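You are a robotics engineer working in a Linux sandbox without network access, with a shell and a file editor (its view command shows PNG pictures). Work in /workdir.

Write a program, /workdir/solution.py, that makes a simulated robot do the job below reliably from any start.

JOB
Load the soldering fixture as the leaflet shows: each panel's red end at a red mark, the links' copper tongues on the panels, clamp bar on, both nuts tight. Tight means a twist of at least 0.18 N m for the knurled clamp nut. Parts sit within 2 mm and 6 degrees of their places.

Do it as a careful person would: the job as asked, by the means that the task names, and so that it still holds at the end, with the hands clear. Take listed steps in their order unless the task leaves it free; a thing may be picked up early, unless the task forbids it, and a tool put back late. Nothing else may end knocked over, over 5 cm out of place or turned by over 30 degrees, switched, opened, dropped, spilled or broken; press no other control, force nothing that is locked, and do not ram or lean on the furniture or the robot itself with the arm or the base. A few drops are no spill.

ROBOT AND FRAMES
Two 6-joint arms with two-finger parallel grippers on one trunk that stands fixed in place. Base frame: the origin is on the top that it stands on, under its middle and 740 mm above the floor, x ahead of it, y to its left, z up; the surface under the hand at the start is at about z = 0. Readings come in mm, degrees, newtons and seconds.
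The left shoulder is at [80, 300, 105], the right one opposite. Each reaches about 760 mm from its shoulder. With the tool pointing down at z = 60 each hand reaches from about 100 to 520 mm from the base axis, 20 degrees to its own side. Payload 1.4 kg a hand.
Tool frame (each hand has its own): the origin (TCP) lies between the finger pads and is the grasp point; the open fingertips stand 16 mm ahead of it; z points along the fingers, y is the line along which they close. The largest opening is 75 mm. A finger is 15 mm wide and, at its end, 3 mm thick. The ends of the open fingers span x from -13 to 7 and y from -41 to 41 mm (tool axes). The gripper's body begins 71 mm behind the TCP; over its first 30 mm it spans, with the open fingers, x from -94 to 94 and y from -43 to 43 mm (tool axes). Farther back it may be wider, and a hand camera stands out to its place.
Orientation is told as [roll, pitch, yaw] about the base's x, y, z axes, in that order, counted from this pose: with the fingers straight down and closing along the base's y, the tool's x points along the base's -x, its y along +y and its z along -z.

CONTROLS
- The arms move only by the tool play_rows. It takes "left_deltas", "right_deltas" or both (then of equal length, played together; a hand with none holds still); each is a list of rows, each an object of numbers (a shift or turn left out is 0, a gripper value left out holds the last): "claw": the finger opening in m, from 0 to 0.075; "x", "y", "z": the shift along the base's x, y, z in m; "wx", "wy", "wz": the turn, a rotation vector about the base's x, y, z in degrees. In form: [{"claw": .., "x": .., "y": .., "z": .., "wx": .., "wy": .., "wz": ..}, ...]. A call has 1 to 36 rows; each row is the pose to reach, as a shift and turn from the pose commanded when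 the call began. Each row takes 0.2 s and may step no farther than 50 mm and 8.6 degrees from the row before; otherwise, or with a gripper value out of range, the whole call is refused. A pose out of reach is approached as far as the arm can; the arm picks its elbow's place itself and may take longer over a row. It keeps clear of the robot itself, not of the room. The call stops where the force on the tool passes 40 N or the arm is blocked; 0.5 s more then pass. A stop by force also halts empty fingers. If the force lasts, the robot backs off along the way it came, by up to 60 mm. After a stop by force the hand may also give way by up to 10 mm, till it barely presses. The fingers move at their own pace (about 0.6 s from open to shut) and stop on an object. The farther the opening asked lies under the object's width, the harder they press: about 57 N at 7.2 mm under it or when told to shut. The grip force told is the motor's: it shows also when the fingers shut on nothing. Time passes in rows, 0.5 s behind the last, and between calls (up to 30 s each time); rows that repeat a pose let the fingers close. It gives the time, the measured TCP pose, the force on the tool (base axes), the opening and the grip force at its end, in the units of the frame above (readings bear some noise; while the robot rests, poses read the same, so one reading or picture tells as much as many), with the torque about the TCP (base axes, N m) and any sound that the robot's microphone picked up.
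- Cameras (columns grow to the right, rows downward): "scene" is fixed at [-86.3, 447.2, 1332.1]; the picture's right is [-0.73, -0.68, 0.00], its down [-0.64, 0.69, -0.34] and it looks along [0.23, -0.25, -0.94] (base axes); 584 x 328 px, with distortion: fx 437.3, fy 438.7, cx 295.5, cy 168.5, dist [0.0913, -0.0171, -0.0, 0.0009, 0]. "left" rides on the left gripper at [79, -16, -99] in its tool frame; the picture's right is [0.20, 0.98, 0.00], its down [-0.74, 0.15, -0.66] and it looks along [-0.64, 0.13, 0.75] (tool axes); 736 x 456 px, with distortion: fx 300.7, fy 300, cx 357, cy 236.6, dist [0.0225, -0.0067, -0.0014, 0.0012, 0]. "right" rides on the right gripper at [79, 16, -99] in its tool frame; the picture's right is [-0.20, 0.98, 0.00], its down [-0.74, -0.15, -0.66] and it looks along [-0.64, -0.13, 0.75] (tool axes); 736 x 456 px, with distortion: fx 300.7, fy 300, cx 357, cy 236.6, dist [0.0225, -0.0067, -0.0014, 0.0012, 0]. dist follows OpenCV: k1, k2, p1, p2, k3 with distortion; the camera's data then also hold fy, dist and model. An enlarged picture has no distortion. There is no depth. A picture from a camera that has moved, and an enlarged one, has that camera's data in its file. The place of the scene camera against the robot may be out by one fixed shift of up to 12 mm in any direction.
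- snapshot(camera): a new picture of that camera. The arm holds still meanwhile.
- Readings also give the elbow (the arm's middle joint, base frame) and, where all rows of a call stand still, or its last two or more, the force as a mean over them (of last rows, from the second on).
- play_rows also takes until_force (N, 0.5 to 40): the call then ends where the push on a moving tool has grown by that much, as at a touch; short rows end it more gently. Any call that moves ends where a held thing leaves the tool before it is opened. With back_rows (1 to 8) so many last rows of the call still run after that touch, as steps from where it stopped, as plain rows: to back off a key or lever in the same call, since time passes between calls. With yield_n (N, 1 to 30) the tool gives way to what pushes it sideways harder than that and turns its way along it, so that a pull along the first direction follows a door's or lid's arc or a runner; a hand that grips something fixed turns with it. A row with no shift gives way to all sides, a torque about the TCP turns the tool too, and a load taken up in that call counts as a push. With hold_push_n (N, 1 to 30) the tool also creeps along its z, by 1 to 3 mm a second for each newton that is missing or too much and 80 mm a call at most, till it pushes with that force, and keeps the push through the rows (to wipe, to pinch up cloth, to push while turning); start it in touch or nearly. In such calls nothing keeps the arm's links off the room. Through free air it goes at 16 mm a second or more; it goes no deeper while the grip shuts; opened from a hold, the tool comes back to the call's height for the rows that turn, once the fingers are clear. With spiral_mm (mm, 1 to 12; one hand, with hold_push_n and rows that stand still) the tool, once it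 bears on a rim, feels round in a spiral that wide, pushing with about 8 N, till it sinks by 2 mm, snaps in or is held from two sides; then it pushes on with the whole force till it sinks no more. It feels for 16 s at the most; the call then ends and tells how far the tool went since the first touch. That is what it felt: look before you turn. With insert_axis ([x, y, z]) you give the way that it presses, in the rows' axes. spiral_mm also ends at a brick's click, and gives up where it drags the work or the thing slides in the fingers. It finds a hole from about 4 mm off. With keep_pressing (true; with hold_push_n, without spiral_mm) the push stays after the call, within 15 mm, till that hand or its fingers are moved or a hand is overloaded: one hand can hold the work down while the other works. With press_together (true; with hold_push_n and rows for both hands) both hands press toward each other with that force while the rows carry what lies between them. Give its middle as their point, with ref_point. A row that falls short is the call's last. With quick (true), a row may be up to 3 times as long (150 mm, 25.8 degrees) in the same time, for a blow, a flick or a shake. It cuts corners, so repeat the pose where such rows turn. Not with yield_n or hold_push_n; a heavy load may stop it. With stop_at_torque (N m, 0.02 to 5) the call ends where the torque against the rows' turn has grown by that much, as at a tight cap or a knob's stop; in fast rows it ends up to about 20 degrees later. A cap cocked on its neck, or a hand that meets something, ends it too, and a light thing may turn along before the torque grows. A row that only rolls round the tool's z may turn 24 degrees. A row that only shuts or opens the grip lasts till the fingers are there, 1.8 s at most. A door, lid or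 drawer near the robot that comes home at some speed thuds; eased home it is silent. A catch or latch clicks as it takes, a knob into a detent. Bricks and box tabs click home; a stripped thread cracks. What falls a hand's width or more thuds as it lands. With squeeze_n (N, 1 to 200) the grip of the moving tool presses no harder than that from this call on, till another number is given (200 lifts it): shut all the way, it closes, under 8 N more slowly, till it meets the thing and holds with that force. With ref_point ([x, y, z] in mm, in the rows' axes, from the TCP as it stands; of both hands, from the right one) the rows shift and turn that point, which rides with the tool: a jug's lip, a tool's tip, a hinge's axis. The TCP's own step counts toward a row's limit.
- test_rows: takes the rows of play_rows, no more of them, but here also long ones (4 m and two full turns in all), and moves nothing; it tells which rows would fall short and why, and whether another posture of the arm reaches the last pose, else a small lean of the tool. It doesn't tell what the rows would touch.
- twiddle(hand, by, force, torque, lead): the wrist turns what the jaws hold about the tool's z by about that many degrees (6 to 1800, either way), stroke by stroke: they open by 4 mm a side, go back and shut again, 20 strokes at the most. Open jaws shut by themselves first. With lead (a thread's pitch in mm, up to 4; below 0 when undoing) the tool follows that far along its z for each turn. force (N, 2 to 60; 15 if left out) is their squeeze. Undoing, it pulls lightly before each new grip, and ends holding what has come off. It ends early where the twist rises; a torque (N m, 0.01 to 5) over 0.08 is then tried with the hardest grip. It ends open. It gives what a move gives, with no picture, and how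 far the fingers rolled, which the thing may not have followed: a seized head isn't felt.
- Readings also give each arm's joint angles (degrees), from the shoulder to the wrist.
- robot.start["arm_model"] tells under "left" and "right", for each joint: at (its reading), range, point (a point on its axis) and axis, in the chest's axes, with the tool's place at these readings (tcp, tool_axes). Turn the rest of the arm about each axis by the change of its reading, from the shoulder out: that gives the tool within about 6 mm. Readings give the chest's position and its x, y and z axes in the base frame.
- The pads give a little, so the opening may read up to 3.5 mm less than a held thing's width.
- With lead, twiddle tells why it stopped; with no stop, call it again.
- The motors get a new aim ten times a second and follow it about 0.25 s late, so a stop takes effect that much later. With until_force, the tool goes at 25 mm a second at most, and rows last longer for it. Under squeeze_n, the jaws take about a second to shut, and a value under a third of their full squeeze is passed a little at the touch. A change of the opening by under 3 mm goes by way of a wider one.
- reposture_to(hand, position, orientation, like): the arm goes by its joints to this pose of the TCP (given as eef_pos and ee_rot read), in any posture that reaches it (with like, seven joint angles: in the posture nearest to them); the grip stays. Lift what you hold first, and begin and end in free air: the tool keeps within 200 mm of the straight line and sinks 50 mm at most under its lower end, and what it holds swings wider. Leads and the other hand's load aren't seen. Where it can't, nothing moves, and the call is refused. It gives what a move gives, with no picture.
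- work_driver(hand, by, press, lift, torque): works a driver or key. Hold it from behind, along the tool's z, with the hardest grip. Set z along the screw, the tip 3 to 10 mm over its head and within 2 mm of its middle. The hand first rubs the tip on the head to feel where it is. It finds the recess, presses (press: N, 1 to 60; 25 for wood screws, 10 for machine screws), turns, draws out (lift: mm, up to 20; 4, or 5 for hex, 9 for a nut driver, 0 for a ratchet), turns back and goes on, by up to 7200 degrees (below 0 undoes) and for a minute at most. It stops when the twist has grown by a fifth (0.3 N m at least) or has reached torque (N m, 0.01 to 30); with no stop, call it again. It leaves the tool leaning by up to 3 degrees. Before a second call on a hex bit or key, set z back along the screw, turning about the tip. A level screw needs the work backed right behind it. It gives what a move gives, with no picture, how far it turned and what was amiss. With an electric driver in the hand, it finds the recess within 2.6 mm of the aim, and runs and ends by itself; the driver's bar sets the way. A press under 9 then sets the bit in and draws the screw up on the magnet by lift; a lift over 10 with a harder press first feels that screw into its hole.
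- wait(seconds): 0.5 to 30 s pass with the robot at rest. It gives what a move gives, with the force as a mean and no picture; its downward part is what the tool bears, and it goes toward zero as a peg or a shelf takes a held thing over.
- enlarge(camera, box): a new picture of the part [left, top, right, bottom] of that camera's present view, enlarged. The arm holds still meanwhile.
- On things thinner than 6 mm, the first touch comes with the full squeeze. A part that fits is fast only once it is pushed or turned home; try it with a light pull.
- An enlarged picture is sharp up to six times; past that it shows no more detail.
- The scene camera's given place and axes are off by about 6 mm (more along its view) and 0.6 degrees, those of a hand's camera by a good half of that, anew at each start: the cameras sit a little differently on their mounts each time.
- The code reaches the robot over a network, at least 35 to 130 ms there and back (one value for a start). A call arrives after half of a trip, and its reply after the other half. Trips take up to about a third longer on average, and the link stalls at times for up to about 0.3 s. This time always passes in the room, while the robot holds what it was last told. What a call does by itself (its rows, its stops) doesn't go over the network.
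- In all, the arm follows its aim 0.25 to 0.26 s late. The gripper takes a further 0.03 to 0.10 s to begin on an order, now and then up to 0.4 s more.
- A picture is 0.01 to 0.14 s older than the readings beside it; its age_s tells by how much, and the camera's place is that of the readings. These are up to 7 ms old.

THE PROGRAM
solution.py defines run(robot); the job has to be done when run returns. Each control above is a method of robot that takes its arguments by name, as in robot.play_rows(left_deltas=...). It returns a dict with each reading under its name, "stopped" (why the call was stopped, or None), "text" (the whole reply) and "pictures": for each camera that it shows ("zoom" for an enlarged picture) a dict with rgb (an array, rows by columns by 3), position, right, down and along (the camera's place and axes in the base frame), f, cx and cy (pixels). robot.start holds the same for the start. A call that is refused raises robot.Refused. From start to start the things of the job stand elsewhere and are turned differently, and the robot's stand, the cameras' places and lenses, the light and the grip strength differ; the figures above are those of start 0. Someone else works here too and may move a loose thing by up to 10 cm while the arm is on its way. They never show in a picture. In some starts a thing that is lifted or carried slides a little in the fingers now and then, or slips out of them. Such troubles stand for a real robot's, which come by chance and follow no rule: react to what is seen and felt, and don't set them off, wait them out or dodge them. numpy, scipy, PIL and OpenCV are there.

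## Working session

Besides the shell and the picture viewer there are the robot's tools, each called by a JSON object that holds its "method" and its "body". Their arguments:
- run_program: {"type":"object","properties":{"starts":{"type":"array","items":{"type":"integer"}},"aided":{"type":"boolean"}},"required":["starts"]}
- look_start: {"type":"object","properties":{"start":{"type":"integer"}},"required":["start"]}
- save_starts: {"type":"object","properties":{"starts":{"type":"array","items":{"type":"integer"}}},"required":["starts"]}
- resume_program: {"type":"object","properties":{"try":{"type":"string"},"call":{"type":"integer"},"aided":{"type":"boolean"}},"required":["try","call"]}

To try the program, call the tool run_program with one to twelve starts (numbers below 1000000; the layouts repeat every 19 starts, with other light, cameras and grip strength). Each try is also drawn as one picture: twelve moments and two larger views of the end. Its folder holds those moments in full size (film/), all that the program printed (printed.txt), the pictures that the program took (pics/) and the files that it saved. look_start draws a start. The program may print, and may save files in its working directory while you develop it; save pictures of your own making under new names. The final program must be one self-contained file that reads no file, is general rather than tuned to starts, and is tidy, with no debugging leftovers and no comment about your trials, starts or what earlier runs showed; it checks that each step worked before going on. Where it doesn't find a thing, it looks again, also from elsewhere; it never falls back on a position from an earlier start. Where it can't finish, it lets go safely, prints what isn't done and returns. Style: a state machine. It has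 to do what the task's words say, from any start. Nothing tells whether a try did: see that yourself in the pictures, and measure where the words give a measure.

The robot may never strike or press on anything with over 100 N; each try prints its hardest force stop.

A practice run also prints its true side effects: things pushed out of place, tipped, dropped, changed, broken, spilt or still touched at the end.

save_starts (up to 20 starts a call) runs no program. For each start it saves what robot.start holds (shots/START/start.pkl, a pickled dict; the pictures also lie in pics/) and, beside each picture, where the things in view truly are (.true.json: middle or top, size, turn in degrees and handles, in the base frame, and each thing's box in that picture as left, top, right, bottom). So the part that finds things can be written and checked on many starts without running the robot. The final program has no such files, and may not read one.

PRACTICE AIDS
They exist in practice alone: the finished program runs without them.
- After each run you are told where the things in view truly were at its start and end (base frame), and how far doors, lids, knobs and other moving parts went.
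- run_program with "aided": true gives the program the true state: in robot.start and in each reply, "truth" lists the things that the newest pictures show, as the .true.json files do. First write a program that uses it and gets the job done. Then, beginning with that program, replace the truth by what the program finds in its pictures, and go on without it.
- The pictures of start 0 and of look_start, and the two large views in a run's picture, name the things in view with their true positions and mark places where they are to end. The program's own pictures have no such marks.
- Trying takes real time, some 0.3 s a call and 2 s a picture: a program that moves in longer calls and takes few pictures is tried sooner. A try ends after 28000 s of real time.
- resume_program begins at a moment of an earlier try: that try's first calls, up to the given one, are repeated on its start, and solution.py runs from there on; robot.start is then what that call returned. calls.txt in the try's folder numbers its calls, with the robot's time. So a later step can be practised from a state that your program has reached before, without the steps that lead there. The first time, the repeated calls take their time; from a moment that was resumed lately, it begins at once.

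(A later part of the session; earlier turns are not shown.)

{"method": "run_program", "body": {"starts": [154,155,156,158,160,161,163,165,168,170]}}

```text
start 154: the program ran to its end; ended at 861 s after 808 calls; force stops 0; side effects: none; picture: runs/075_start154/film.png
truly, at the start (base frame, mm): red-tipped solar panel middle [136.0, 186.0, 17.0], turned -103.0 degrees; red-tipped solar panel middle [115.0, 97.0, 17.0], turned 77.0 degrees; red-tipped solar panel middle [198.0, 172.0, 17.0], turned 77.0 degrees; red-tipped solar panel middle [177.0, 82.0, 17.0], turned -103.0 degrees; red-tipped solar panel middle [250.0, 113.0, 17.0], turned -103.0 degrees; tab link middle [178.0, -498.0, 15.0], turned -141.0 degrees; tab link middle [140.0, -581.0, 15.0], turned -112.0 degrees; tab link middle [269.0, -498.0, 15.0], turned -117.0 degrees; tab link middle [213.0, -587.0, 15.0], turned 82.0 degrees; clamp bar middle [359.0, -120.0, 6.0], turned -88.0 degrees; knurled clamp nut middle [455.0, -442.0, 8.0], turned -168.0 degrees; knurled clamp nut middle [260.0, -652.0, 12.0], turned -76.0 degrees; leaflet middle [559.0, -170.0, 133.0], turned -82.0 degrees; panel rest middle [188.0, 127.0, 8.0], turned -103.0 degrees; black parts tray middle [213.0, -554.0, 5.0], turned -112.0 degrees
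truly, at the end (base frame, mm): red-tipped solar panel middle [262.0, -132.0, 22.0], turned 180.0 degrees; red-tipped solar panel middle [262.0, -306.0, 22.0], turned 0.0 degrees; red-tipped solar panel middle [262.0, -190.0, 22.0], turned 0.0 degrees; red-tipped solar panel middle [262.0, -248.0, 22.0], turned 180.0 degrees; red-tipped solar panel middle [262.0, -74.0, 22.0], turned 0.0 degrees; tab link middle [227.0, -161.0, 23.0], turned 90.0 degrees; tab link middle [297.0, -219.0, 23.0], turned -90.0 degrees; tab link middle [297.0, -103.0, 23.0], turned -90.0 degrees; tab link middle [228.0, -277.0, 23.0], turned 90.0 degrees; clamp bar middle [262.0, -191.0, 29.0], turned -90.0 degrees; knurled clamp nut middle [262.0, -32.0, 43.0], turned 129.0 degrees; knurled clamp nut middle [262.0, -348.0, 43.0], turned -111.0 degrees; black parts tray middle [213.0, -554.0, 5.0], turned -112.0 degrees; panel rest middle [188.0, 127.0, 8.0], turned -103.0 degrees; leaflet middle [559.0, -170.0, 133.0], turned -82.0 degrees
The fixture is loaded and both nuts are tight.

start 155: the program ran to its end; ended at 854 s after 797 calls; force stops 0; side effects: none; picture: runs/075_start155/film.png
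truly, at the start (base frame, mm): red-tipped solar panel middle [135.0, 119.0, 17.0], turned -73.0 degrees; red-tipped solar panel middle [163.0, 31.0, 17.0], turned 107.0 degrees; red-tipped solar panel middle [196.0, 138.0, 17.0], turned 107.0 degrees; tab link middle [165.0, -367.0, 11.0], turned 27.0 degrees; tab link middle [151.0, -534.0, 11.0], turned -88.0 degrees; tab link middle [295.0, -462.0, 15.0], turned -90.0 degrees; tab link middle [287.0, -589.0, 15.0], turned -175.0 degrees; clamp bar middle [379.0, -169.0, 6.0], turned 88.0 degrees; knurled clamp nut middle [365.0, -433.0, 12.0], turned 103.0 degrees; knurled clamp nut middle [361.0, -523.0, 12.0], turned -23.0 degrees; leaflet middle [581.0, -210.0, 133.0], turned -94.0 degrees; black parts tray middle [297.0, -515.0, 5.0], turned -90.0 degrees; panel rest middle [210.0, 94.0, 8.0], turned -73.0 degrees
truly, at the end (base frame, mm): red-tipped solar panel middle [262.0, -248.0, 22.0], turned -180.0 degrees; red-tipped solar panel middle [262.0, -306.0, 22.0], turned 0.0 degrees; red-tipped solar panel middle [262.0, -190.0, 22.0], turned 0.0 degrees; red-tipped solar panel middle [262.0, -132.0, 22.0], turned 180.0 degrees; red-tipped solar panel middle [262.0, -74.0, 22.0], turned 0.0 degrees; tab link middle [228.0, -161.0, 23.0], turned 90.0 degrees; tab link middle [228.0, -277.0, 23.0], turned 90.0 degrees; tab link middle [296.0, -219.0, 23.0], turned -90.0 degrees; tab link middle [297.0, -103.0, 23.0], turned -90.0 degrees; clamp bar middle [262.0, -191.0, 29.0], turned 90.0 degrees; knurled clamp nut middle [262.0, -32.0, 43.0], turned 112.0 degrees; knurled clamp nut middle [262.0, -348.0, 43.0], turned -70.0 degrees; black parts tray middle [297.0, -515.0, 5.0], turned -90.0 degrees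; panel rest middle [210.0, 94.0, 8.0], turned -73.0 degrees; leaflet middle [581.0, -210.0, 133.0], turned -94.0 degrees
Setback with the link between panels 2 and 3: the right arm was stopped in row 18 (right hand): the arm was blocked (arm near the robot's body); the commanded pose is now the measured one.
The fixture is loaded and both nuts are tight.

start 156: the program ran to its end; ended at 921 s after 696 calls; force stops 0; side effects: none; picture: runs/075_start156/film.png
truly, at the start (base frame, mm): red-tipped solar panel middle [304.0, 369.0, 17.0], turned -106.0 degrees; red-tipped solar panel middle [279.0, 281.0, 17.0], turned 74.0 degrees; red-tipped solar panel middle [366.0, 352.0, 17.0], turned 74.0 degrees; red-tipped solar panel middle [340.0, 263.0, 17.0], turned -106.0 degrees; red-tipped solar panel middle [414.0, 290.0, 17.0], turned -106.0 degrees; tab link middle [215.0, -342.0, 15.0], turned 67.0 degrees; tab link middle [172.0, -453.0, 11.0], turned 54.0 degrees; tab link middle [265.0, -289.0, 15.0], turned -79.0 degrees; tab link middle [293.0, -437.0, 15.0], turned -173.0 degrees; clamp bar middle [438.0, -122.0, 6.0], turned 93.0 degrees; knurled clamp nut middle [347.0, -311.0, 12.0], turned 155.0 degrees; knurled clamp nut middle [397.0, -397.0, 10.0], turned 118.0 degrees; panel rest middle [353.0, 308.0, 8.0], turned -106.0 degrees; black parts tray middle [277.0, -341.0, 5.0], turned -79.0 degrees; leaflet middle [586.0, -20.0, 133.0], turned -91.0 degrees
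truly, at the end (base frame, mm): red-tipped solar panel middle [262.0, -106.0, 22.0], turned 0.0 degrees; red-tipped solar panel middle [262.0, 68.0, 22.0], turned -180.0 degrees; red-tipped solar panel middle [262.0, 126.0, 22.0], turned 0.0 degrees; red-tipped solar panel middle [262.0, 10.0, 22.0], turned 0.0 degrees; red-tipped solar panel middle [262.0, -48.0, 22.0], turned 179.0 degrees; tab link middle [228.0, 39.0, 23.0], turned 90.0 degrees; tab link middle [297.0, 97.0, 23.0], turned -90.0 degrees; tab link middle [228.0, -77.0, 23.0], turned 90.0 degrees; tab link middle [296.0, -19.0, 23.0], turned -90.0 degrees; clamp bar middle [261.0, 10.0, 29.0], turned 90.0 degrees; knurled clamp nut middle [262.0, -148.0, 43.0], turned 157.0 degrees; knurled clamp nut middle [262.0, 168.0, 43.0], turned 63.0 degrees; black parts tray middle [277.0, -341.0, 5.0], turned -79.0 degrees; panel rest middle [353.0, 308.0, 8.0], turned -106.0 degrees
Setback with the panel 1: the left arm was stopped in row 12 (left hand): the held thing left the tool; the commanded pose is now the measured one.
The fixture is loaded and both nuts are tight.

start 158: the program ran to its end; ended at 879 s after 882 calls; force stops 0; side effects: none; picture: runs/075_start158/film.png
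truly, at the start (base frame, mm): red-tipped solar panel middle [81.0, 550.0, 17.0], turned -52.0 degrees; red-tipped solar panel middle [137.0, 477.0, 17.0], turned 128.0 degrees; red-tipped solar panel middle [131.0, 589.0, 17.0], turned 128.0 degrees; red-tipped solar panel middle [187.0, 516.0, 17.0], turned -52.0 degrees; red-tipped solar panel middle [210.0, 591.0, 17.0], turned -52.0 degrees; tab link middle [183.0, -114.0, 15.0], turned 90.0 degrees; tab link middle [169.0, -206.0, 15.0], turned -85.0 degrees; tab link middle [214.0, 9.0, 11.0], turned 7.0 degrees; tab link middle [224.0, -202.0, 15.0], turned -85.0 degrees; clamp bar middle [352.0, 237.0, 6.0], turned -95.0 degrees; knurled clamp nut middle [283.0, -131.0, 12.0], turned -49.0 degrees; knurled clamp nut middle [380.0, -141.0, 8.0], turned 17.0 degrees; leaflet middle [559.0, 92.0, 133.0], turned -85.0 degrees; black parts tray middle [222.0, -149.0, 5.0], turned -85.0 degrees; panel rest middle [159.0, 552.0, 8.0], turned -52.0 degrees
truly, at the end (base frame, mm): red-tipped solar panel middle [262.0, 152.0, 22.0], turned -180.0 degrees; red-tipped solar panel middle [262.0, 94.0, 22.0], turned 0.0 degrees; red-tipped solar panel middle [262.0, 326.0, 22.0], turned 0.0 degrees; red-tipped solar panel middle [262.0, 210.0, 22.0], turned 0.0 degrees; red-tipped solar panel middle [262.0, 268.0, 22.0], turned 180.0 degrees; tab link middle [228.0, 239.0, 23.0], turned 90.0 degrees; tab link middle [297.0, 181.0, 23.0], turned -90.0 degrees; tab link middle [296.0, 297.0, 23.0], turned -90.0 degrees; tab link middle [227.0, 123.0, 23.0], turned 91.0 degrees; clamp bar middle [262.0, 210.0, 29.0], turned -90.0 degrees; knurled clamp nut middle [262.0, 368.0, 43.0], turned 112.0 degrees; knurled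 clamp nut middle [262.0, 52.0, 43.0], turned -61.0 degrees; panel rest middle [159.0, 552.0, 8.0], turned -52.0 degrees; black parts tray middle [222.0, -149.0, 5.0], turned -85.0 degrees
The fixture is loaded and both nuts are tight.

start 160: the program ran to its end; ended at 867 s after 758 calls; force stops 0; side effects: none; picture: runs/075_start160/film.png
truly, at the start (base frame, mm): red-tipped solar panel middle [119.0, 128.0, 17.0], turned -86.0 degrees; red-tipped solar panel middle [125.0, 36.0, 17.0], turned 94.0 degrees; red-tipped solar panel middle [183.0, 133.0, 17.0], turned 94.0 degrees; red-tipped solar panel middle [189.0, 41.0, 17.0], turned -86.0 degrees; red-tipped solar panel middle [250.0, 91.0, 17.0], turned -86.0 degrees; tab link middle [153.0, -440.0, 15.0], turned -87.0 degrees; tab link middle [332.0, -650.0, 11.0], turned 162.0 degrees; tab link middle [202.0, -457.0, 15.0], turned -72.0 degrees; tab link middle [214.0, -542.0, 15.0], turned -87.0 degrees; clamp bar middle [372.0, -149.0, 6.0], turned -94.0 degrees; knurled clamp nut middle [297.0, -468.0, 12.0], turned 126.0 degrees; knurled clamp nut middle [403.0, -515.0, 8.0], turned -14.0 degrees; leaflet middle [555.0, -147.0, 133.0], turned -79.0 degrees; black parts tray middle [214.0, -489.0, 5.0], turned -87.0 degrees; panel rest middle [186.0, 87.0, 8.0], turned -86.0 degrees
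truly, at the end (base frame, mm): red-tipped solar panel middle [262.0, -74.0, 22.0], turned 0.0 degrees; red-tipped solar panel middle [262.0, -306.0, 22.0], turned 0.0 degrees; red-tipped solar panel middle [262.0, -190.0, 22.0], turned 0.0 degrees; red-tipped solar panel middle [262.0, -132.0, 22.0], turned 180.0 degrees; red-tipped solar panel middle [262.0, -248.0, 22.0], turned 180.0 degrees; tab link middle [227.0, -277.0, 23.0], turned 90.0 degrees; tab link middle [297.0, -103.0, 23.0], turned -91.0 degrees; tab link middle [227.0, -161.0, 23.0], turned 90.0 degrees; tab link middle [297.0, -219.0, 23.0], turned -90.0 degrees; clamp bar middle [262.0, -190.0, 29.0], turned -90.0 degrees; knurled clamp nut middle [262.0, -348.0, 43.0], turned 168.0 degrees; knurled clamp nut middle [262.0, -32.0, 43.0], turned 106.0 degrees; black parts tray middle [214.0, -489.0, 5.0], turned -87.0 degrees; panel rest middle [186.0, 87.0, 8.0], turned -86.0 degrees
The fixture is loaded and both nuts are tight.

start 161: the program ran to its end; ended at 1061 s after 941 calls; force stops 0; side effects: none; picture: runs/075_start161/film.png
truly, at the start (base frame, mm): red-tipped solar panel middle [273.0, 257.0, 17.0], turned -91.0 degrees; red-tipped solar panel middle [272.0, 165.0, 17.0], turned 89.0 degrees; red-tipped solar panel middle [337.0, 257.0, 17.0], turned 89.0 degrees; red-tipped solar panel middle [336.0, 165.0, 17.0], turned -91.0 degrees; red-tipped solar panel middle [401.0, 210.0, 17.0], turned -91.0 degrees; tab link middle [177.0, -347.0, 15.0], turned -94.0 degrees; tab link middle [169.0, -452.0, 15.0], turned -94.0 degrees; tab link middle [283.0, -337.0, 15.0], turned -9.0 degrees; tab link middle [204.0, -501.0, 16.0], turned 86.0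 degrees; clamp bar middle [368.0, -188.0, 6.0], turned 90.0 degrees; knurled clamp nut middle [377.0, -415.0, 8.0], turned 28.0 degrees; knurled clamp nut middle [303.0, -510.0, 12.0], turned -5.0 degrees; panel rest middle [337.0, 211.0, 8.0], turned -91.0 degrees; leaflet middle [540.0, -123.0, 133.0], turned -93.0 degrees; black parts tray middle [230.0, -404.0, 5.0], turned -94.0 degrees
truly, at the end (base frame, mm): red-tipped solar panel middle [262.0, -90.0, 22.0], turned 0.0 degrees; red-tipped solar panel middle [262.0, -206.0, 22.0], turned 0.0 degrees; red-tipped solar panel middle [262.0, -148.0, 22.0], turned -180.0 degrees; red-tipped solar panel middle [262.0, 26.0, 22.0], turned 0.0 degrees; red-tipped solar panel middle [262.0, -32.0, 22.0], turned 180.0 degrees; tab link middle [297.0, -3.0, 23.0], turned -90.0 degrees; tab link middle [228.0, -61.0, 23.0], turned 90.0 degrees; tab link middle [296.0, -119.0, 23.0], turned -90.0 degrees; tab link middle [228.0, -177.0, 23.0], turned 90.0 degrees; clamp bar middle [262.0, -90.0, 29.0], turned 90.0 degrees; knurled clamp nut middle [262.0, 68.0, 43.0], turned 173.0 degrees; knurled clamp nut middle [262.0, -248.0, 43.0], turned -62.0 degrees; black parts tray middle [233.0, -408.0, 5.0], turned -94.0 degrees; panel rest middle [337.0, 211.0, 8.0], turned -91.0 degrees
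Setback with the link between panels 4 and 5: the part does not go into its place.
The fixture is loaded and both nuts are tight.

start 163: the program ran to its end; ended at 938 s after 820 calls; force stops 0; side effects: none; picture: runs/075_start163/film.png
truly, at the start (base frame, mm): red-tipped solar panel middle [187.0, 208.0, 17.0], turned -92.0 degrees; red-tipped solar panel middle [184.0, 116.0, 17.0], turned 88.0 degrees; red-tipped solar panel middle [251.0, 205.0, 17.0], turned 88.0 degrees; red-tipped solar panel middle [248.0, 113.0, 17.0], turned -92.0 degrees; red-tipped solar panel middle [313.0, 157.0, 17.0], turned -92.0 degrees; tab link middle [154.0, -449.0, 15.0], turned -102.0 degrees; tab link middle [131.0, -552.0, 15.0], turned -102.0 degrees; tab link middle [208.0, -460.0, 15.0], turned -102.0 degrees; tab link middle [185.0, -564.0, 15.0], turned -102.0 degrees; clamp bar middle [348.0, -202.0, 6.0], turned 91.0 degrees; knurled clamp nut middle [319.0, -412.0, 9.0], turned -129.0 degrees; knurled clamp nut middle [451.0, -407.0, 8.0], turned -14.0 degrees; leaflet middle [559.0, -131.0, 133.0], turned -92.0 degrees; panel rest middle [249.0, 159.0, 8.0], turned -92.0 degrees; black parts tray middle [199.0, -513.0, 5.0], turned -102.0 degrees
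truly, at the end (base frame, mm): red-tipped solar panel middle [262.0, -132.0, 22.0], turned 180.0 degrees; red-tipped solar panel middle [262.0, -306.0, 22.0], turned 0.0 degrees; red-tipped solar panel middle [262.0, -74.0, 22.0], turned 0.0 degrees; red-tipped solar panel middle [262.0, -248.0, 22.0], turned 180.0 degrees; red-tipped solar panel middle [262.0, -190.0, 22.0], turned 0.0 degrees; tab link middle [296.0, -219.0, 23.0], turned -90.0 degrees; tab link middle [227.0, -161.0, 23.0], turned 90.0 degrees; tab link middle [296.0, -103.0, 23.0], turned -90.0 degrees; tab link middle [228.0, -277.0, 23.0], turned 90.0 degrees; clamp bar middle [263.0, -190.0, 29.0], turned 90.0 degrees; knurled clamp nut middle [262.0, -32.0, 43.0], turned 171.0 degrees; knurled clamp nut middle [262.0, -348.0, 43.0], turned 22.0 degrees; black parts tray middle [199.0, -513.0, 5.0], turned -102.0 degrees; panel rest middle [249.0, 159.0, 8.0], turned -92.0 degrees
The fixture is loaded and both nuts are tight.

start 165: the program ran to its end; ended at 934 s after 1001 calls; force stops 0; side effects: none; picture: runs/075_start165/film.png
truly, at the start (base frame, mm): red-tipped solar panel middle [252.0, 362.0, 17.0], turned -55.0 degrees; red-tipped solar panel middle [304.0, 286.0, 17.0], turned 125.0 degrees; red-tipped solar panel middle [304.0, 398.0, 17.0], turned 125.0 degrees; red-tipped solar panel middle [357.0, 323.0, 17.0], turned -55.0 degrees; red-tipped solar panel middle [383.0, 397.0, 17.0], turned -55.0 degrees; tab link middle [182.0, -292.0, 15.0], turned -96.0 degrees; tab link middle [228.0, -439.0, 15.0], turned 165.0 degrees; tab link middle [237.0, -298.0, 15.0], turned -96.0 degrees; clamp bar middle [364.0, -28.0, 6.0], turned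 80.0 degrees; knurled clamp nut middle [449.0, -226.0, 8.0], turned 75.0 degrees; knurled clamp nut middle [433.0, -350.0, 8.0], turned -1.0 degrees; panel rest middle [330.0, 361.0, 8.0], turned -55.0 degrees; black parts tray middle [234.0, -351.0, 5.0], turned -96.0 degrees; leaflet middle [589.0, 29.0, 133.0], turned -92.0 degrees
truly, at the end (base frame, mm): red-tipped solar panel middle [262.0, 126.0, 22.0], turned 0.0 degrees; red-tipped solar panel middle [262.0, -48.0, 22.0], turned 180.0 degrees; red-tipped solar panel middle [262.0, 68.0, 22.0], turned 180.0 degrees; red-tipped solar panel middle [262.0, 10.0, 22.0], turned 0.0 degrees; red-tipped solar panel middle [262.0, -106.0, 22.0], turned 0.0 degrees; tab link middle [296.0, -19.0, 23.0], turned -90.0 degrees; tab link middle [297.0, 97.0, 23.0], turned -90.0 degrees; tab link middle [228.0, -77.0, 23.0], turned 90.0 degrees; tab link middle [228.0, 39.0, 23.0], turned 90.0 degrees; clamp bar middle [262.0, 10.0, 29.0], turned 90.0 degrees; knurled clamp nut middle [262.0, 168.0, 43.0], turned 99.0 degrees; knurled clamp nut middle [262.0, -148.0, 43.0], turned -93.0 degrees; black parts tray middle [234.0, -351.0, 5.0], turned -96.0 degrees; panel rest middle [330.0, 361.0, 8.0], turned -55.0 degrees
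The fixture is loaded and both nuts are tight.

start 168: the program ran to its end; ended at 1136 s after 1066 calls; force stops 0; side effects: none; picture: runs/075_start168/film.png
truly, at the start (base frame, mm): red-tipped solar panel middle [227.0, 239.0, 17.0], turned -118.0 degrees; red-tipped solar panel middle [183.0, 158.0, 17.0], turned 62.0 degrees; red-tipped solar panel middle [284.0, 209.0, 17.0], turned 62.0 degrees; red-tipped solar panel middle [240.0, 128.0, 17.0], turned -118.0 degrees; red-tipped solar panel middle [318.0, 138.0, 17.0], turned -118.0 degrees; tab link middle [146.0, -439.0, 16.0], turned -90.0 degrees; tab link middle [149.0, -585.0, 15.0], turned -90.0 degrees; tab link middle [208.0, -472.0, 15.0], turned 31.0 degrees; tab link middle [244.0, -593.0, 15.0], turned 26.0 degrees; clamp bar middle [414.0, -186.0, 6.0], turned 102.0 degrees; knurled clamp nut middle [404.0, -436.0, 8.0], turned 158.0 degrees; knurled clamp nut middle [349.0, -431.0, 8.0], turned -50.0 degrees; panel rest middle [262.0, 168.0, 8.0], turned -118.0 degrees; leaflet middle [596.0, -190.0, 133.0], turned -90.0 degrees; black parts tray middle [207.0, -532.0, 5.0], turned -90.0 degrees
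truly, at the end (base frame, mm): red-tipped solar panel middle [262.0, -132.0, 22.0], turned 180.0 degrees; red-tipped solar panel middle [262.0, -306.0, 22.0], turned 0.0 degrees; red-tipped solar panel middle [262.0, -74.0, 22.0], turned 0.0 degrees; red-tipped solar panel middle [262.0, -248.0, 22.0], turned 180.0 degrees; red-tipped solar panel middle [262.0, -190.0, 22.0], turned 0.0 degrees; tab link middle [227.0, -277.0, 23.0], turned 90.0 degrees; tab link middle [296.0, -219.0, 23.0], turned -90.0 degrees; tab link middle [297.0, -103.0, 23.0], turned -90.0 degrees; tab link middle [228.0, -161.0, 23.0], turned 90.0 degrees; clamp bar middle [262.0, -191.0, 29.0], turned 90.0 degrees; knurled clamp nut middle [262.0, -348.0, 43.0], turned 19.0 degrees; knurled clamp nut middle [262.0, -32.0, 43.0], turned 90.0 degrees; black parts tray middle [214.0, -523.0, 5.0], turned -88.0 degrees; panel rest middle [262.0, 168.0, 8.0], turned -118.0 degrees
Setback with the link between panels 4 and 5: the part does not lie under the hand as it seemed to.
Setback with the link between panels 4 and 5: the part does not lie under the hand as it seemed to.
Setback with the nut beside panel 5: the part does not lie under the hand as it seemed to.
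The fixture is loaded and both nuts are tight.

start 170: the program ran to its end; ended at 882 s after 618 calls; force stops 0; side effects: none; picture: runs/075_start170/film.png
truly, at the start (base frame, mm): red-tipped solar panel middle [263.0, 354.0, 17.0], turned -64.0 degrees; red-tipped solar panel middle [303.0, 272.0, 17.0], turned 116.0 degrees; red-tipped solar panel middle [320.0, 383.0, 17.0], turned 116.0 degrees; red-tipped solar panel middle [361.0, 300.0, 17.0], turned -64.0 degrees; red-tipped solar panel middle [398.0, 370.0, 17.0], turned -64.0 degrees; tab link middle [248.0, -243.0, 15.0], turned -104.0 degrees; tab link middle [223.0, -346.0, 15.0], turned -104.0 degrees; tab link middle [302.0, -257.0, 15.0], turned -104.0 degrees; tab link middle [292.0, -380.0, 15.0], turned 16.0 degrees; clamp bar middle [424.0, 27.0, 6.0], turned -95.0 degrees; knurled clamp nut middle [449.0, -236.0, 8.0], turned 103.0 degrees; knurled clamp nut middle [359.0, -385.0, 12.0], turned 88.0 degrees; panel rest middle [340.0, 341.0, 8.0], turned -64.0 degrees; black parts tray middle [291.0, -309.0, 5.0], turned -104.0 degrees; leaflet middle [589.0, -10.0, 133.0], turned -92.0 degrees
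truly, at the end (base frame, mm): red-tipped solar panel middle [262.0, 10.0, 22.0], turned 0.0 degrees; red-tipped solar panel middle [262.0, -48.0, 22.0], turned -180.0 degrees; red-tipped solar panel middle [262.0, 68.0, 22.0], turned 180.0 degrees; red-tipped solar panel middle [262.0, 126.0, 22.0], turned 0.0 degrees; red-tipped solar panel middle [262.0, -106.0, 22.0], turned 0.0 degrees; tab link middle [228.0, -77.0, 23.0], turned 90.0 degrees; tab link middle [297.0, -19.0, 23.0], turned -90.0 degrees; tab link middle [296.0, 97.0, 23.0], turned -90.0 degrees; tab link middle [227.0, 39.0, 23.0], turned 90.0 degrees; clamp bar middle [262.0, 11.0, 29.0], turned -90.0 degrees; knurled clamp nut middle [262.0, 168.0, 43.0], turned 42.0 degrees; knurled clamp nut middle [262.0, -148.0, 43.0], turned 98.0 degrees; panel rest middle [340.0, 341.0, 8.0], turned -64.0 degrees; black parts tray middle [291.0, -309.0, 5.0], turned -104.0 degrees
The fixture is loaded and both nuts are tight.
```

```bash
cd /workdir && ls runs/075_start155 runs/074_start143; for r in 075_start155 075_start156 074_start143; do echo == $r; cat runs/$r/printed.txt; head -3 runs/$r/calls.txt | cut -c1-300; grep -n -i -E "blocked|left the tool|passed|force on|40 N" runs/$r/calls.txt | cut -c1-400 | head; done
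```

```text
runs/074_start143:
calls.txt
film
film.png
pics
printed.txt
solution.py

runs/075_start155:
calls.txt
film
film.png
pics
printed.txt
solution.py
== 075_start155
Setback with the link between panels 2 and 3: the right arm was stopped in row 18 (right hand): the arm was blocked (arm near the robot's body); the commanded pose is now the measured one.
The fixture is loaded and both nuts are tight.
1 2.9 s play_rows
2 3.0 s snapshot
3 6.0 s play_rows
== 075_start156
Setback with the panel 1: the left arm was stopped in row 12 (left hand): the held thing left the tool; the commanded pose is now the measured one.
The fixture is loaded and both nuts are tight.
1 2.9 s play_rows
2 3.0 s snapshot
3 6.0 s play_rows
== 074_start143
Setback with the nut beside panel 1: the right arm was stopped in row 1 (right hand): the force on the tool passed its limit at 40 N (the readings are from after the stop); the commanded pose is now the measured one.
The fixture is loaded and both nuts are tight.
1 2.9 s play_rows
2 2.9 s snapshot
3 5.9 s play_rows
```

View /workdir/runs/075_start155/film.png

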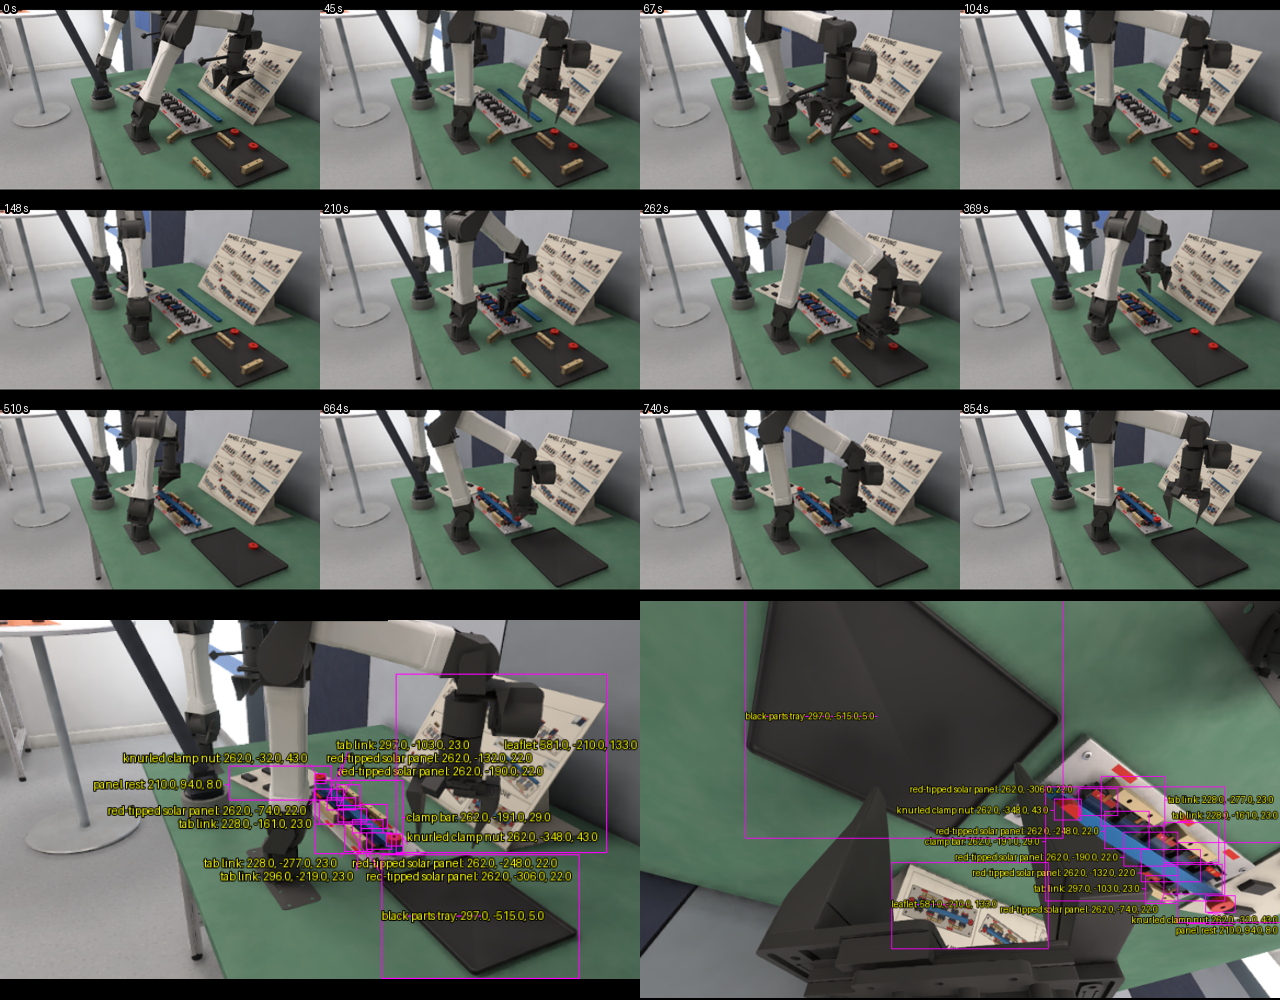

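```bash
cd /workdir && wc -l src/*.py && cat build.sh && ls runs/075_start155/pics | head -10 && ls runs/075_start155/pics | wc -l && cat cfg.py rec.py
```

```text
   104 src/a_geom.py
   289 src/b_shape.py
    67 src/c_things.py
   216 src/d_find.py
   125 src/e_kin.py
   245 src/f_arm.py
   214 src/g_bench.py
   263 src/h_plan.py
   616 src/i_job.py
  2139 total
#!/bin/bash
# build.sh [extra files...] : joins the sources (and any test files) into solution.py; without extras the trace lines go
cd /workdir
python3 - "$@" <<'P'
import glob,sys,re
t='\n\n\n'.join(open(f).read().strip('\n') for f in sorted(glob.glob('src/*.py'))+sys.argv[1:])+'\n'
if not sys.argv[1:]: t=re.sub(r'(?m)^ *trace\(.*\n','',t)
open('solution.py','w').write(t)
P
python3 -m py_compile solution.py && wc -l solution.py
000_left.json
000_left.png
000_right.json
000_right.png
000_scene.json
000_scene.png
002_left.json
002_left.png
005_right.json
005_right.png
300
CFG={}
# ---- development recorder ----
import pickle as _pickle, time as _time, os as _os
class _Rec:
    def __init__(s,robot):
        s._r=robot; s.start=robot.start; s.Refused=robot.Refused; s.log=[]; s.n=0
    def __getattr__(s,name):
        def f(**k):
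            s.n+=1
            o=getattr(s._r,name)(**k)
            o2=dict(o); o2['pictures']={c:{**p,'rgb':cv2.imencode('.png',p['rgb'])[1]} for c,p in o.get('pictures',{}).items()}
            s.log.append([name,{},k,o2,[]])
            if o.get('stopped'): trace('  stopped',name,o['stopped'])
            for line in o.get('text','').splitlines():
                if 'sound' in line.lower() or 'heard' in line.lower(): trace('  SOUND',line[:200])
            return o
        return f
_look=Arm.look
def _look2(self,*a,**k):
    v=_look(self,*a,**k); v.n=len(self.robot.log)-1
    self.robot.log[-1][1].update(pose=v.pose,mount=self.mount,opening=self.opening,side=self.side); return v
Arm.look=_look2
_locate=locate
_SH={'FIXTURE':FIXTURE,'PANEL':PANEL,'LINK':LINK,'BAR':BAR,'NUT':NUT}
def _nm(sh): return next((k for k,v in _SH.items() if v is sh),sh.solids)
def locate(view,shape,guesses,doubt,others=(),*a,**k):
    f=_locate(view,shape,guesses,doubt,others,*a,**k)
    if f is not None: f.args=(_nm(shape),guesses,doubt,[(_nm(s),p) for s,p in others],a,k)
    return f
def _p(T): return '(%.1f %.1f %.1f y%.1f t%.1f)'%(*T[:3,3],yaw_of(T),tilt_of(T))
_CK={}
def trace(tag,*a):
    if tag=='reach' and not a[0]: return
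    if tag=='STATE':
        job,state=a; b=job.bench; c=b.calibration; a=(state.name,)
        if state.name in ('CHOOSE','CARRY','LOOSEN','SEAT','TIGHTEN','INSPECT'):
            class P(_pickle.Pickler):
                def persistent_id(s,o):
                    if o is REC: return 'REC'
                    if isinstance(o,Kind): return 'K%d'%KINDS.index(o)
                    if isinstance(o,(View,Shape)): return 'V'
                    if isinstance(o,type) and globals().get(o.__name__) is o: return 'C'+o.__name__
            import io; f=io.BytesIO(); P(f).dump(job); _CK[REC.n]=(state.name,f.getvalue())
        if _CFG.get('stop') and eval(_CFG['stop'],globals(),dict(job=job,state=state,filled=sum(p.filled for p in b.places))): raise _Stop()
    out=[]
    if a and isinstance(a[0],View):
        v,fit=a[:2]
        if hasattr(v,'n') and fit is not None: REC.log[v.n][4].append((tag,fit.pose,getattr(fit,'args',None),v.pose))
        out.append('v%d'%getattr(v,'n',-1)); a=a[1:]
    for x in a:
        if isinstance(x,Fit): out.append('%s sh%.2f n%d m%.0f'%(_p(x.world) if hasattr(x,'world') else '',x.share,x.count,x.merit))
        elif isinstance(x,Plan): out.append('%s %s->%s lean%.0f %s c%.0f'%(x.arm.side,_p(x.part.pose),_p(x.goal),tilt_of(x.grasp@TOOL_DOWN),x.direct,x.cost))
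        elif isinstance(x,np.ndarray) and x.shape==(4,4):
            out.append('d'+str(difference(inverse(x)@a[0].world,np.eye(4)).round(1)) if isinstance(a[0],Fit) else _p(x))
        elif isinstance(x,np.ndarray): out.append(str(x.round(1)))
        elif isinstance(x,float): out.append('%.2f'%x)
        else: out.append(str(x))
    _TR.write('%d %s %s\n'%(REC.n,tag,' '.join(' '.join(out).split()))); _TR.flush()
_print=print
def print(*a): _print(*a); trace('PRINT',*a)
class _Stop(BaseException): pass
def _run_from(job,state): job.state=state; job.run()
Job.run_from=_run_from
_run=run
def run(robot):
    global REC,_TR,_CFG
    np.set_printoptions(precision=2,suppress=True,linewidth=200)
    REC=_Rec(robot); t=_time.time(); _TR=open('trace.txt','w'); _CFG=globals().get('CFG',{})
    try:
        if _CFG.get('resume'):
            class U(_pickle.Unpickler):
                def persistent_load(s,i): return REC if i=='REC' else KINDS[int(i[1:])] if i[0]=='K' else None if i=='V' else globals()[i[1:]]
            import io; opts=[]
            for d,n in (_CFG['resume'] if isinstance(_CFG['resume'],list) else [_CFG['resume']]):
                state,blob=_pickle.load(open(f'/workdir/runs/{d}/ck.pkl','rb'))[n]; job=U(io.BytesIO(blob)).load()
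                opts.append((sum(length(np.subtract(job.arm.readings[k],robot.start[k])) for k in ('left_eef_pos','right_eef_pos')),d,n,state,job))
            _,d,n,state,job=min(opts,key=lambda o:o[0])
            st=_pickle.load(open(f'/workdir/runs/{d}/start.pkl','rb')); REC.start=st; REC.n=n
            for p in job.bench.places: p.play=getattr(p,'play',np.eye(4))
            job.bench.update_assembly()
            for arm in job.arms: arm.lens=View(st['pictures'][arm.side])
            globals().get('test',lambda job,state: job.run_from(state))(job,State[state])
        else: _run(REC)
    except _Stop: pass
    finally:
        _pickle.dump((REC.start,REC.log),open('log.pkl','wb')); _pickle.dump(REC.start,open('start.pkl','wb')); _pickle.dump(_CK,open('ck.pkl','wb'))
        print('real s',round(_time.time()-t),'cpu',round(_time.process_time()),'calls',REC.n)
```

```bash
cd /workdir && ls src && cat src/a_geom.py && cat src/b_*.py
```

```text
a_geom.py
b_shape.py
c_things.py
d_find.py
e_kin.py
f_arm.py
g_bench.py
h_plan.py
i_job.py
"""Loads a soldering fixture with five panels, four links, a clamp bar and two knurled nuts.

The arms' readings are too coarse for the fixture's guides, so everything is measured with the hand
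cameras: models of the things are fitted to the edges in a picture, and a held part is steered by
where it and the fixture show in the same picture. The class Job, at the end, is the state machine.
"""

import contextlib
import dataclasses
import enum
import functools
import itertools
import math
import re

import cv2
import numpy as np
from scipy.optimize import linear_sum_assignment
from scipy.spatial import ConvexHull
from scipy.spatial.transform import Rotation

# ----------------------------------------------------------------------------------------------
# Geometry. Poses are 4 x 4 matrices in mm; angles are in degrees.
# ----------------------------------------------------------------------------------------------

UP = np.array([0.0, 0.0, 1.0])
TOOL_DOWN = np.diag([-1.0, 1.0, -1.0, 1.0])


def shift(x=0.0, y=0.0, z=0.0):
    pose = np.eye(4)
    pose[:3, 3] = x, y, z
    return pose


def turn(x=0.0, y=0.0, z=0.0):
    pose = np.eye(4)
    pose[:3, :3] = cv2.Rodrigues(np.radians(np.array([x, y, z], float)))[0]
    return pose


def inverse(pose):
    result = np.eye(4)
    result[:3, :3] = pose[:3, :3].T
    result[:3, 3] = -pose[:3, :3].T @ pose[:3, 3]
    return result


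def apply(pose, points):
    return np.asarray(points, float) @ pose[:3, :3].T + pose[:3, 3]


def place_of(pose):
    return pose[:3, 3].copy()


def at_height(pose, height):
    return shift(z=height - pose[2, 3]) @ pose


def rotation_vector(matrix):
    return Rotation.from_matrix(matrix[:3, :3]).as_rotvec(degrees=True)


def difference(goal, pose):
    """The shift and the turn, in the parent's axes, that take pose to goal."""
    return np.r_[goal[:3, 3] - pose[:3, 3], rotation_vector(goal[:3, :3] @ pose[:3, :3].T)]


def moved(pose, step):
    """The pose after a shift and a turn about its own origin, both in the parent's axes."""
    result = turn(*step[3:]) @ pose
    result[:3, 3] = pose[:3, 3] + step[:3]
    return result


def steps_along(start, poses):
    """Each pose's difference from the start, with the turn counted on past half a circle."""
    steps = [np.zeros(6)]
    for pose in poses:
        step = difference(pose, start)
        other_way = np.r_[step[:3], step[3:] - 360 * unit(step[3:])]
        steps.append(min(step, other_way, key=lambda option: length(option - steps[-1])))
    return steps[1:]


def yaw_of(pose):
    return math.degrees(math.atan2(pose[1, 0] - pose[0, 1], pose[0, 0] + pose[1, 1]))


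def tilt_of(pose):
    return math.degrees(math.acos(np.clip(pose[2, 2], -1, 1)))


def level(pose, height):
    return shift(*pose[:2, 3], height) @ turn(z=yaw_of(pose))


def length(vector):
    return float(np.linalg.norm(vector))


def unit(vectors):
    return vectors / np.maximum(np.linalg.norm(vectors, axis=-1, keepdims=True), 1e-12)
# ----------------------------------------------------------------------------------------------
# Shapes: things made of coloured convex solids, and their outlines in a picture.
# ----------------------------------------------------------------------------------------------

NOTHING, PLATE, DARK, SHADED, RED, BLUE, CELL, WOOD, COPPER, STRIP, HOLE, STEEL, FINGER, PALM, MAT = range(15)
BRASS = WOOD     # they look alike


def contrast_table():
    """For two materials: the mix of a view's layers that is larger on the first."""
    table = np.zeros((MAT + 1, MAT + 1, 5), np.float32)
    red, green, blue, greenness, warmth = np.eye(5)
    brightness = 0.4 * (red + green + blue)
    pairs = [
        (RED, (NOTHING, PLATE, DARK, SHADED, CELL, BLUE, STEEL, MAT, WOOD, COPPER, HOLE), red - green),
        (BLUE, (NOTHING, PLATE, DARK, SHADED, MAT, STEEL, WOOD), blue - 0.3 * red - 0.7 * green),
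        (BLUE, (CELL,), 1.6 * (green - red)),
        (BLUE, (HOLE,), blue),
        (WOOD, (PLATE, STEEL), 3 * (green - blue)),
        (WOOD, (DARK, SHADED, CELL), 2.2 * (green - blue)),
        (WOOD, (MAT,), 1.2 * (red - blue)),
        (WOOD, (NOTHING,), 800 * warmth),
        (WOOD, (HOLE,), brightness),
        (WOOD, (STRIP,), 1.5 * green - 0.9 * red),
        (COPPER, (NOTHING, DARK, SHADED, CELL, MAT), 500 * warmth + 0.3 * brightness),
        (COPPER, (PLATE,), 900 * warmth),
        (COPPER, (WOOD,), red - green),
        (CELL, (DARK, SHADED), 1.2 * (blue - red)),
        (PLATE, (DARK,), brightness),
        (PLATE, (MAT,), -900 * greenness),
        (MAT, (DARK,), brightness),
        (NOTHING, (DARK, FINGER), brightness),
    ]
    for first, others, mix in pairs:
        for second in others:
            table[first, second] = mix
            table[second, first] = np.negative(mix)
    return table


CONTRAST = contrast_table()


def box(x0, x1, y0, y1, z0, z1):
    return np.array(list(itertools.product((x0, x1), (y0, y1), (z0, z1))), float)


def cylinder(x, y, radius, z0, z1, sides=20):
    angles = np.arange(sides) * 2 * np.pi / sides
    radius *= 1 + (np.pi / sides) ** 2 / 3
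    return np.array([(x + radius * np.cos(a), y + radius * np.sin(a), z)
                     for z in (z0, z1) for a in angles])


class Shape:
    """A list of (corners, material) solids, prepared for ray casting and outline finding."""

    def __init__(self, solids):
        self.solids = solids
        self.materials = np.array([material for _, material in solids])
        self.corners = np.vstack([corners for corners, _ in solids])
        planes, first_planes, edges, offset = [], [], [], 0
        for number, (corners, _) in enumerate(solids):
            hull = ConvexHull(corners)
            _, keep, face = np.unique(hull.equations.round(4) + 0.0, axis=0,
                                      return_index=True, return_inverse=True)
            face = face.ravel() + len(planes)
            for one, neighbours in enumerate(hull.neighbors):
                for other in neighbours:
                    if face[one] < face[other]:
                        ends = np.intersect1d(hull.simplices[one], hull.simplices[other]) + offset
                        edges.append((*ends, face[one], face[other], number))
            first_planes.append(len(planes))
            planes.extend(hull.equations[keep])
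            offset += len(corners)
        self.planes, self.first_planes, self.edges = map(np.array, (planes, first_planes, edges))

    def cast(self, pose, rays):
        """Depth and material that the camera's rays meet, with the shape at this pose before it."""
        eye = place_of(inverse(pose))
        slope = (self.planes[:, :3] @ pose[:3, :3].T).astype(np.float32) @ rays.T.astype(np.float32)
        slope[slope == 0] = 1e-9
        depth = -(self.planes[:, :3] @ eye + self.planes[:, 3]).astype(np.float32)[:, None] / slope
        enter = np.maximum.reduceat(np.where(slope < 0, depth, -np.inf), self.first_planes)
        leave = np.minimum.reduceat(np.where(slope > 0, depth, np.inf), self.first_planes)
        enter[(enter >= leave) | (enter <= 0)] = np.inf
        nearest = enter.min(axis=0)
        return nearest, np.where(np.isfinite(nearest), self.materials[enter.argmin(axis=0)], NOTHING)

    def distance(self, points):
        """Roughly how far the nearest of these points (own frame) is outside the shape."""
        heights = self.planes[:, :3] @ points.T + self.planes[:, 3:]
        return float(np.maximum.reduceat(heights, self.first_planes).min())

    def rim_samples(self, pose, spacing):
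        """Points on the solids' silhouettes, as (corner, corner, share of the way, material)."""
        facing = self.planes[:, :3] @ place_of(inverse(pose)) + self.planes[:, 3] > 0
        corners = apply(pose, self.corners)
        edges = self.edges[facing[self.edges[:, 2]] != facing[self.edges[:, 3]]]
        start, end = corners[edges[:, 0]], corners[edges[:, 1]]
        angle = np.linalg.norm(unit(start) - unit(end), axis=1)
        counts = np.minimum(np.floor(angle / spacing + 0.85), 160).astype(int)
        shares = np.concatenate([(np.arange(n) + 0.5) / max(n, 1) for n in counts])
        edges = np.repeat(edges, counts, axis=0)
        return edges[:, 0], edges[:, 1], shares, self.materials[edges[:, 4]]


class View:
    """A picture without distortion or colour cast, and the camera's pose as the robot reads it."""

    def __init__(self, picture, white_balance=(1, 1, 1)):
        self.f, self.centre = picture["f"], np.array([picture["cx"], picture["cy"]])
        rgb = np.ascontiguousarray(picture["rgb"])
        if picture.get("dist") is not None:
            lens = np.array([[self.f, 0, self.centre[0]], [0, self.f, self.centre[1]], [0, 0, 1]])
            true_lens = lens.copy()
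            true_lens[1, 1] = picture["fy"]
            rgb = cv2.undistort(rgb, true_lens, np.array(picture["dist"], float), None, lens)
        self.rgb = cv2.GaussianBlur(np.minimum(rgb * np.float32(white_balance), 255), (0, 0), 0.8)
        red, green, blue = np.moveaxis(self.rgb + 10, -1, 0)
        self.layers = np.dstack([self.rgb, green / (red + green + blue), (red - blue) / (red + green + blue + 300)])
        self.size = np.array(rgb.shape[1::-1])
        axes = np.column_stack([picture["right"], picture["down"], picture["along"]])
        self.read_pose = shift(*picture["position"]) @ turn(*rotation_vector(axes))
        self.pose, self.fingers = self.read_pose, []

    def project(self, points):
        return points[..., :2] / np.maximum(points[..., 2:], 1.0) * self.f + self.centre

    def rays(self, pixels):
        flat = (np.asarray(pixels, float) - self.centre) / self.f
        return np.concatenate([flat, np.ones(flat.shape[:-1] + (1,))], axis=-1)

    def inside(self, pixels, margin=0):
        return np.all((pixels >= margin) & (pixels <= self.size - 1 - margin), axis=-1)

    def area(self, point, zoom):
        """The box to enlarge, so as to see a point of the camera's frame that many times larger."""
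        half = self.size / zoom / 2
        middle = np.clip(self.project(point), half, self.size - half)
        return [int(value) for value in (*(middle - half), *(middle + half))]

    def pixels(self, points):
        return self.project(apply(inverse(self.pose), points))

    def ground(self, pixels, height):
        """The points of the base frame at this height that show at these pixels."""
        rays, eye = self.rays(pixels) @ self.pose[:3, :3].T, place_of(self.pose)
        return eye + rays * (height - eye[2]) / np.minimum(rays[..., 2:], -1e-3)

    def paint(self):
        return paint_of(self.rgb)

    def colours(self, pixels):
        pixels = pixels.astype(np.float32)
        return cv2.remap(self.layers, pixels[..., 0], pixels[..., 1], cv2.INTER_LINEAR,
                         borderMode=cv2.BORDER_REPLICATE)


def paint_of(colours):
    """Names the material of each colour, where the colour alone tells it."""
    rgb = colours[..., :3]
    r, g, b = np.moveaxis(rgb, -1, 0)
    bluish = (b - r > 0.2 * b + 8) & (b > g + 4)
    tests = {
        RED: (r - g > 35) & (g - b < 0.25 * (r - g)),
        WOOD: (r - b > 0.14 * r + 4) & (r > g - 3) & (g - b > 0.55 * (r - b)),
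        BLUE: bluish & (g - r > 0.36 * (b - r)),
        CELL: bluish,
        MAT: (g - r > 0.12 * g + 3) & (g - b > 0.04 * g),
        DARK: (r + g + b < 330) & (np.ptp(rgb, axis=-1) < 16),
    }
    return np.select(list(tests.values()), list(tests), NOTHING).astype(np.uint8)


def cast_all(scene, rays):
    depth, material = np.full(len(rays), np.inf), np.full(len(rays), NOTHING)
    for shape, pose in scene:
        new_depth, new_material = shape.cast(pose, rays)
        material = np.where(new_depth < depth, new_material, material)
        depth = np.minimum(depth, new_depth)
    return depth, material


class Outline:
    """Those points of a shape's outline that show in a view as an edge between two colours."""

    def __init__(self, view, shape, pose, others=(), spacing=7.0):
        first, second, shares, own = shape.rim_samples(pose, spacing / view.f)
        self.along = unit(shape.corners[second] - shape.corners[first])
        self.points = shape.corners[first] + shares[:, None] * (shape.corners[second] - shape.corners[first])
        pixels, normals = self.project(view, pose)
        shown = view.inside(pixels, 4) & (apply(pose, self.points)[:, 2] > 20) & (own != STEEL)
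        self.keep(shown)
        pixels, normals, own = pixels[shown], normals[shown], own[shown]
        self.mix = np.zeros((0, CONTRAST.shape[2]), np.float32)
        if not len(pixels):
            return
        probes = np.vstack([pixels + normals * step for step in (0.4, -0.4, 2.5, -2.5)])
        depth, material = cast_all([(shape, pose), *others], view.rays(probes))
        depth, material = depth.reshape(4, -1), material.reshape(4, -1)
        mix = CONTRAST[material[0], material[1]]
        shown = ((depth[:2].max(axis=0) > apply(pose, self.points)[:, 2] - 1.0) & mix.any(axis=1)
                 & (material[0] == material[2]) & (material[1] == material[3])
                 & (material[:2] == own).any(axis=0))
        self.keep(shown)
        self.mix = mix[shown]

    def __len__(self):
        return len(self.points)

    def keep(self, chosen):
        self.points, self.along = self.points[chosen], self.along[chosen]

    def project(self, view, pose):
        pixels = view.project(apply(pose, self.points))
        tangents = unit(view.project(apply(pose, self.points + 0.1 * self.along)) - pixels)
        return pixels, tangents[:, ::-1] * (1, -1)

    def best_shifts(self, view, pose, shifts, width):
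        """Up to three distinct shifts (camera axes) that lay the outline well on edges, and how well."""
        normals = self.project(view, pose)[1] * width
        pixels = view.project(apply(pose, self.points) + shifts[:, None])
        step = np.sum((view.colours(pixels + normals) - view.colours(pixels - normals)) * self.mix, axis=2)
        merits, best = np.tanh(step / 40).mean(axis=1), []
        for i in np.argsort(-merits)[:30]:
            if all(length(shifts[i] - other) > 4 for other, _ in best):
                best.append((shifts[i], merits[i]))
        return best[:3]

    def search(self, view, pose, reach):
        """Looks across the outline for the edges: where they are, their normals, which were found."""
        pixels, normals = self.project(view, pose)
        steps = np.arange(-reach - 2, reach + 3)
        line = pixels[:, None] + normals[:, None] * steps[:, None]
        side = 1.5 * normals[:, None, ::-1] * (1, -1)
        colours = (view.colours(line - side) + view.colours(line) + view.colours(line + side)) / 3
        profile = np.einsum("nsc,nc->ns", colours, self.mix)
        slope = (profile[:, 2:] - profile[:, :-2]) / 2
        before, peak, after = slope[:, :-2], slope[:, 1:-1], slope[:, 2:]
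        nearness = 1 - 0.5 * (steps[2:-2] / reach) ** 2
        merit = np.where((peak >= before) & (peak >= after), peak, 0) * nearness
        best = np.arange(len(merit)), merit.argmax(axis=1)
        bend = np.maximum(2 * peak[best] - before[best] - after[best], 1e-6)
        offset = best[1] - reach + np.clip((after[best] - before[best]) / (2 * bend), -0.5, 0.5)
        return pixels + normals * offset[:, None], normals, merit[best] > 3.0


class Fit:
    """A shape's pose before the camera, adjusted until its outline lies on the picture's edges.

    doubt: how far the guess may be off, as a shift along and a turn about the shape's own axes.
    Afterwards, count and share tell how much of the outline lies on edges, and spread the doubt that is left.
    """

    def __init__(self, view, shape, guess, doubt, others=(), reaches=(14, 8, 4, 3), start=None,
                 spacing=7.0):
        self.pose = guess if start is None else start
        self.share, self.count, self.merit, self.spread = 0.0, 0, -math.inf, np.array(doubt, float)
        firmness = np.diag(1 / np.square(doubt, dtype=float))
        for reach in reaches:
            outline = Outline(view, shape, self.pose, others, spacing)
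            if len(outline) < 6:
                return
            for _ in range(2):
                edges, normals, found = outline.search(view, self.pose, reach)
                for softness in np.geomspace(reach / 2, max(reach / 6, 0.6), 4):
                    self._step(view, outline.points[found], edges[found], normals[found],
                               softness, guess, firmness)
        edges, normals, found = outline.search(view, self.pose, 3)
        misses = np.sum((edges - outline.project(view, self.pose)[0]) * normals, axis=1)
        matched = found & (np.abs(misses) < 1.5)
        self.count, self.share = int(matched.sum()), matched.mean()
        surprise = np.sum((difference(inverse(guess) @ self.pose, np.eye(4)) / doubt) ** 2)
        self.merit = self.count - 2.0 * (len(outline) - self.count) - surprise

    def _step(self, view, points, edges, normals, softness, guess, firmness):
        seen = apply(self.pose, points)
        misses = np.sum((edges - view.project(seen)) * normals, axis=1)
        pull = np.column_stack([normals, -np.sum(normals * seen[:, :2], axis=1) / seen[:, 2]])
        pull = pull * view.f / seen[:, 2:] @ self.pose[:3, :3]
        jacobian = np.hstack([pull, np.radians(np.cross(points, pull))])
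        weights = 0.5 / (1 + (misses / softness) ** 2) ** 2
        to_guess = difference(inverse(self.pose) @ guess, np.eye(4))
        covariance = np.linalg.inv(jacobian.T * weights @ jacobian + firmness)
        step = covariance @ (jacobian.T * weights @ misses + firmness @ to_guess)
        self.pose = self.pose @ moved(np.eye(4), step)
        self.spread = np.sqrt(np.diag(covariance))
```

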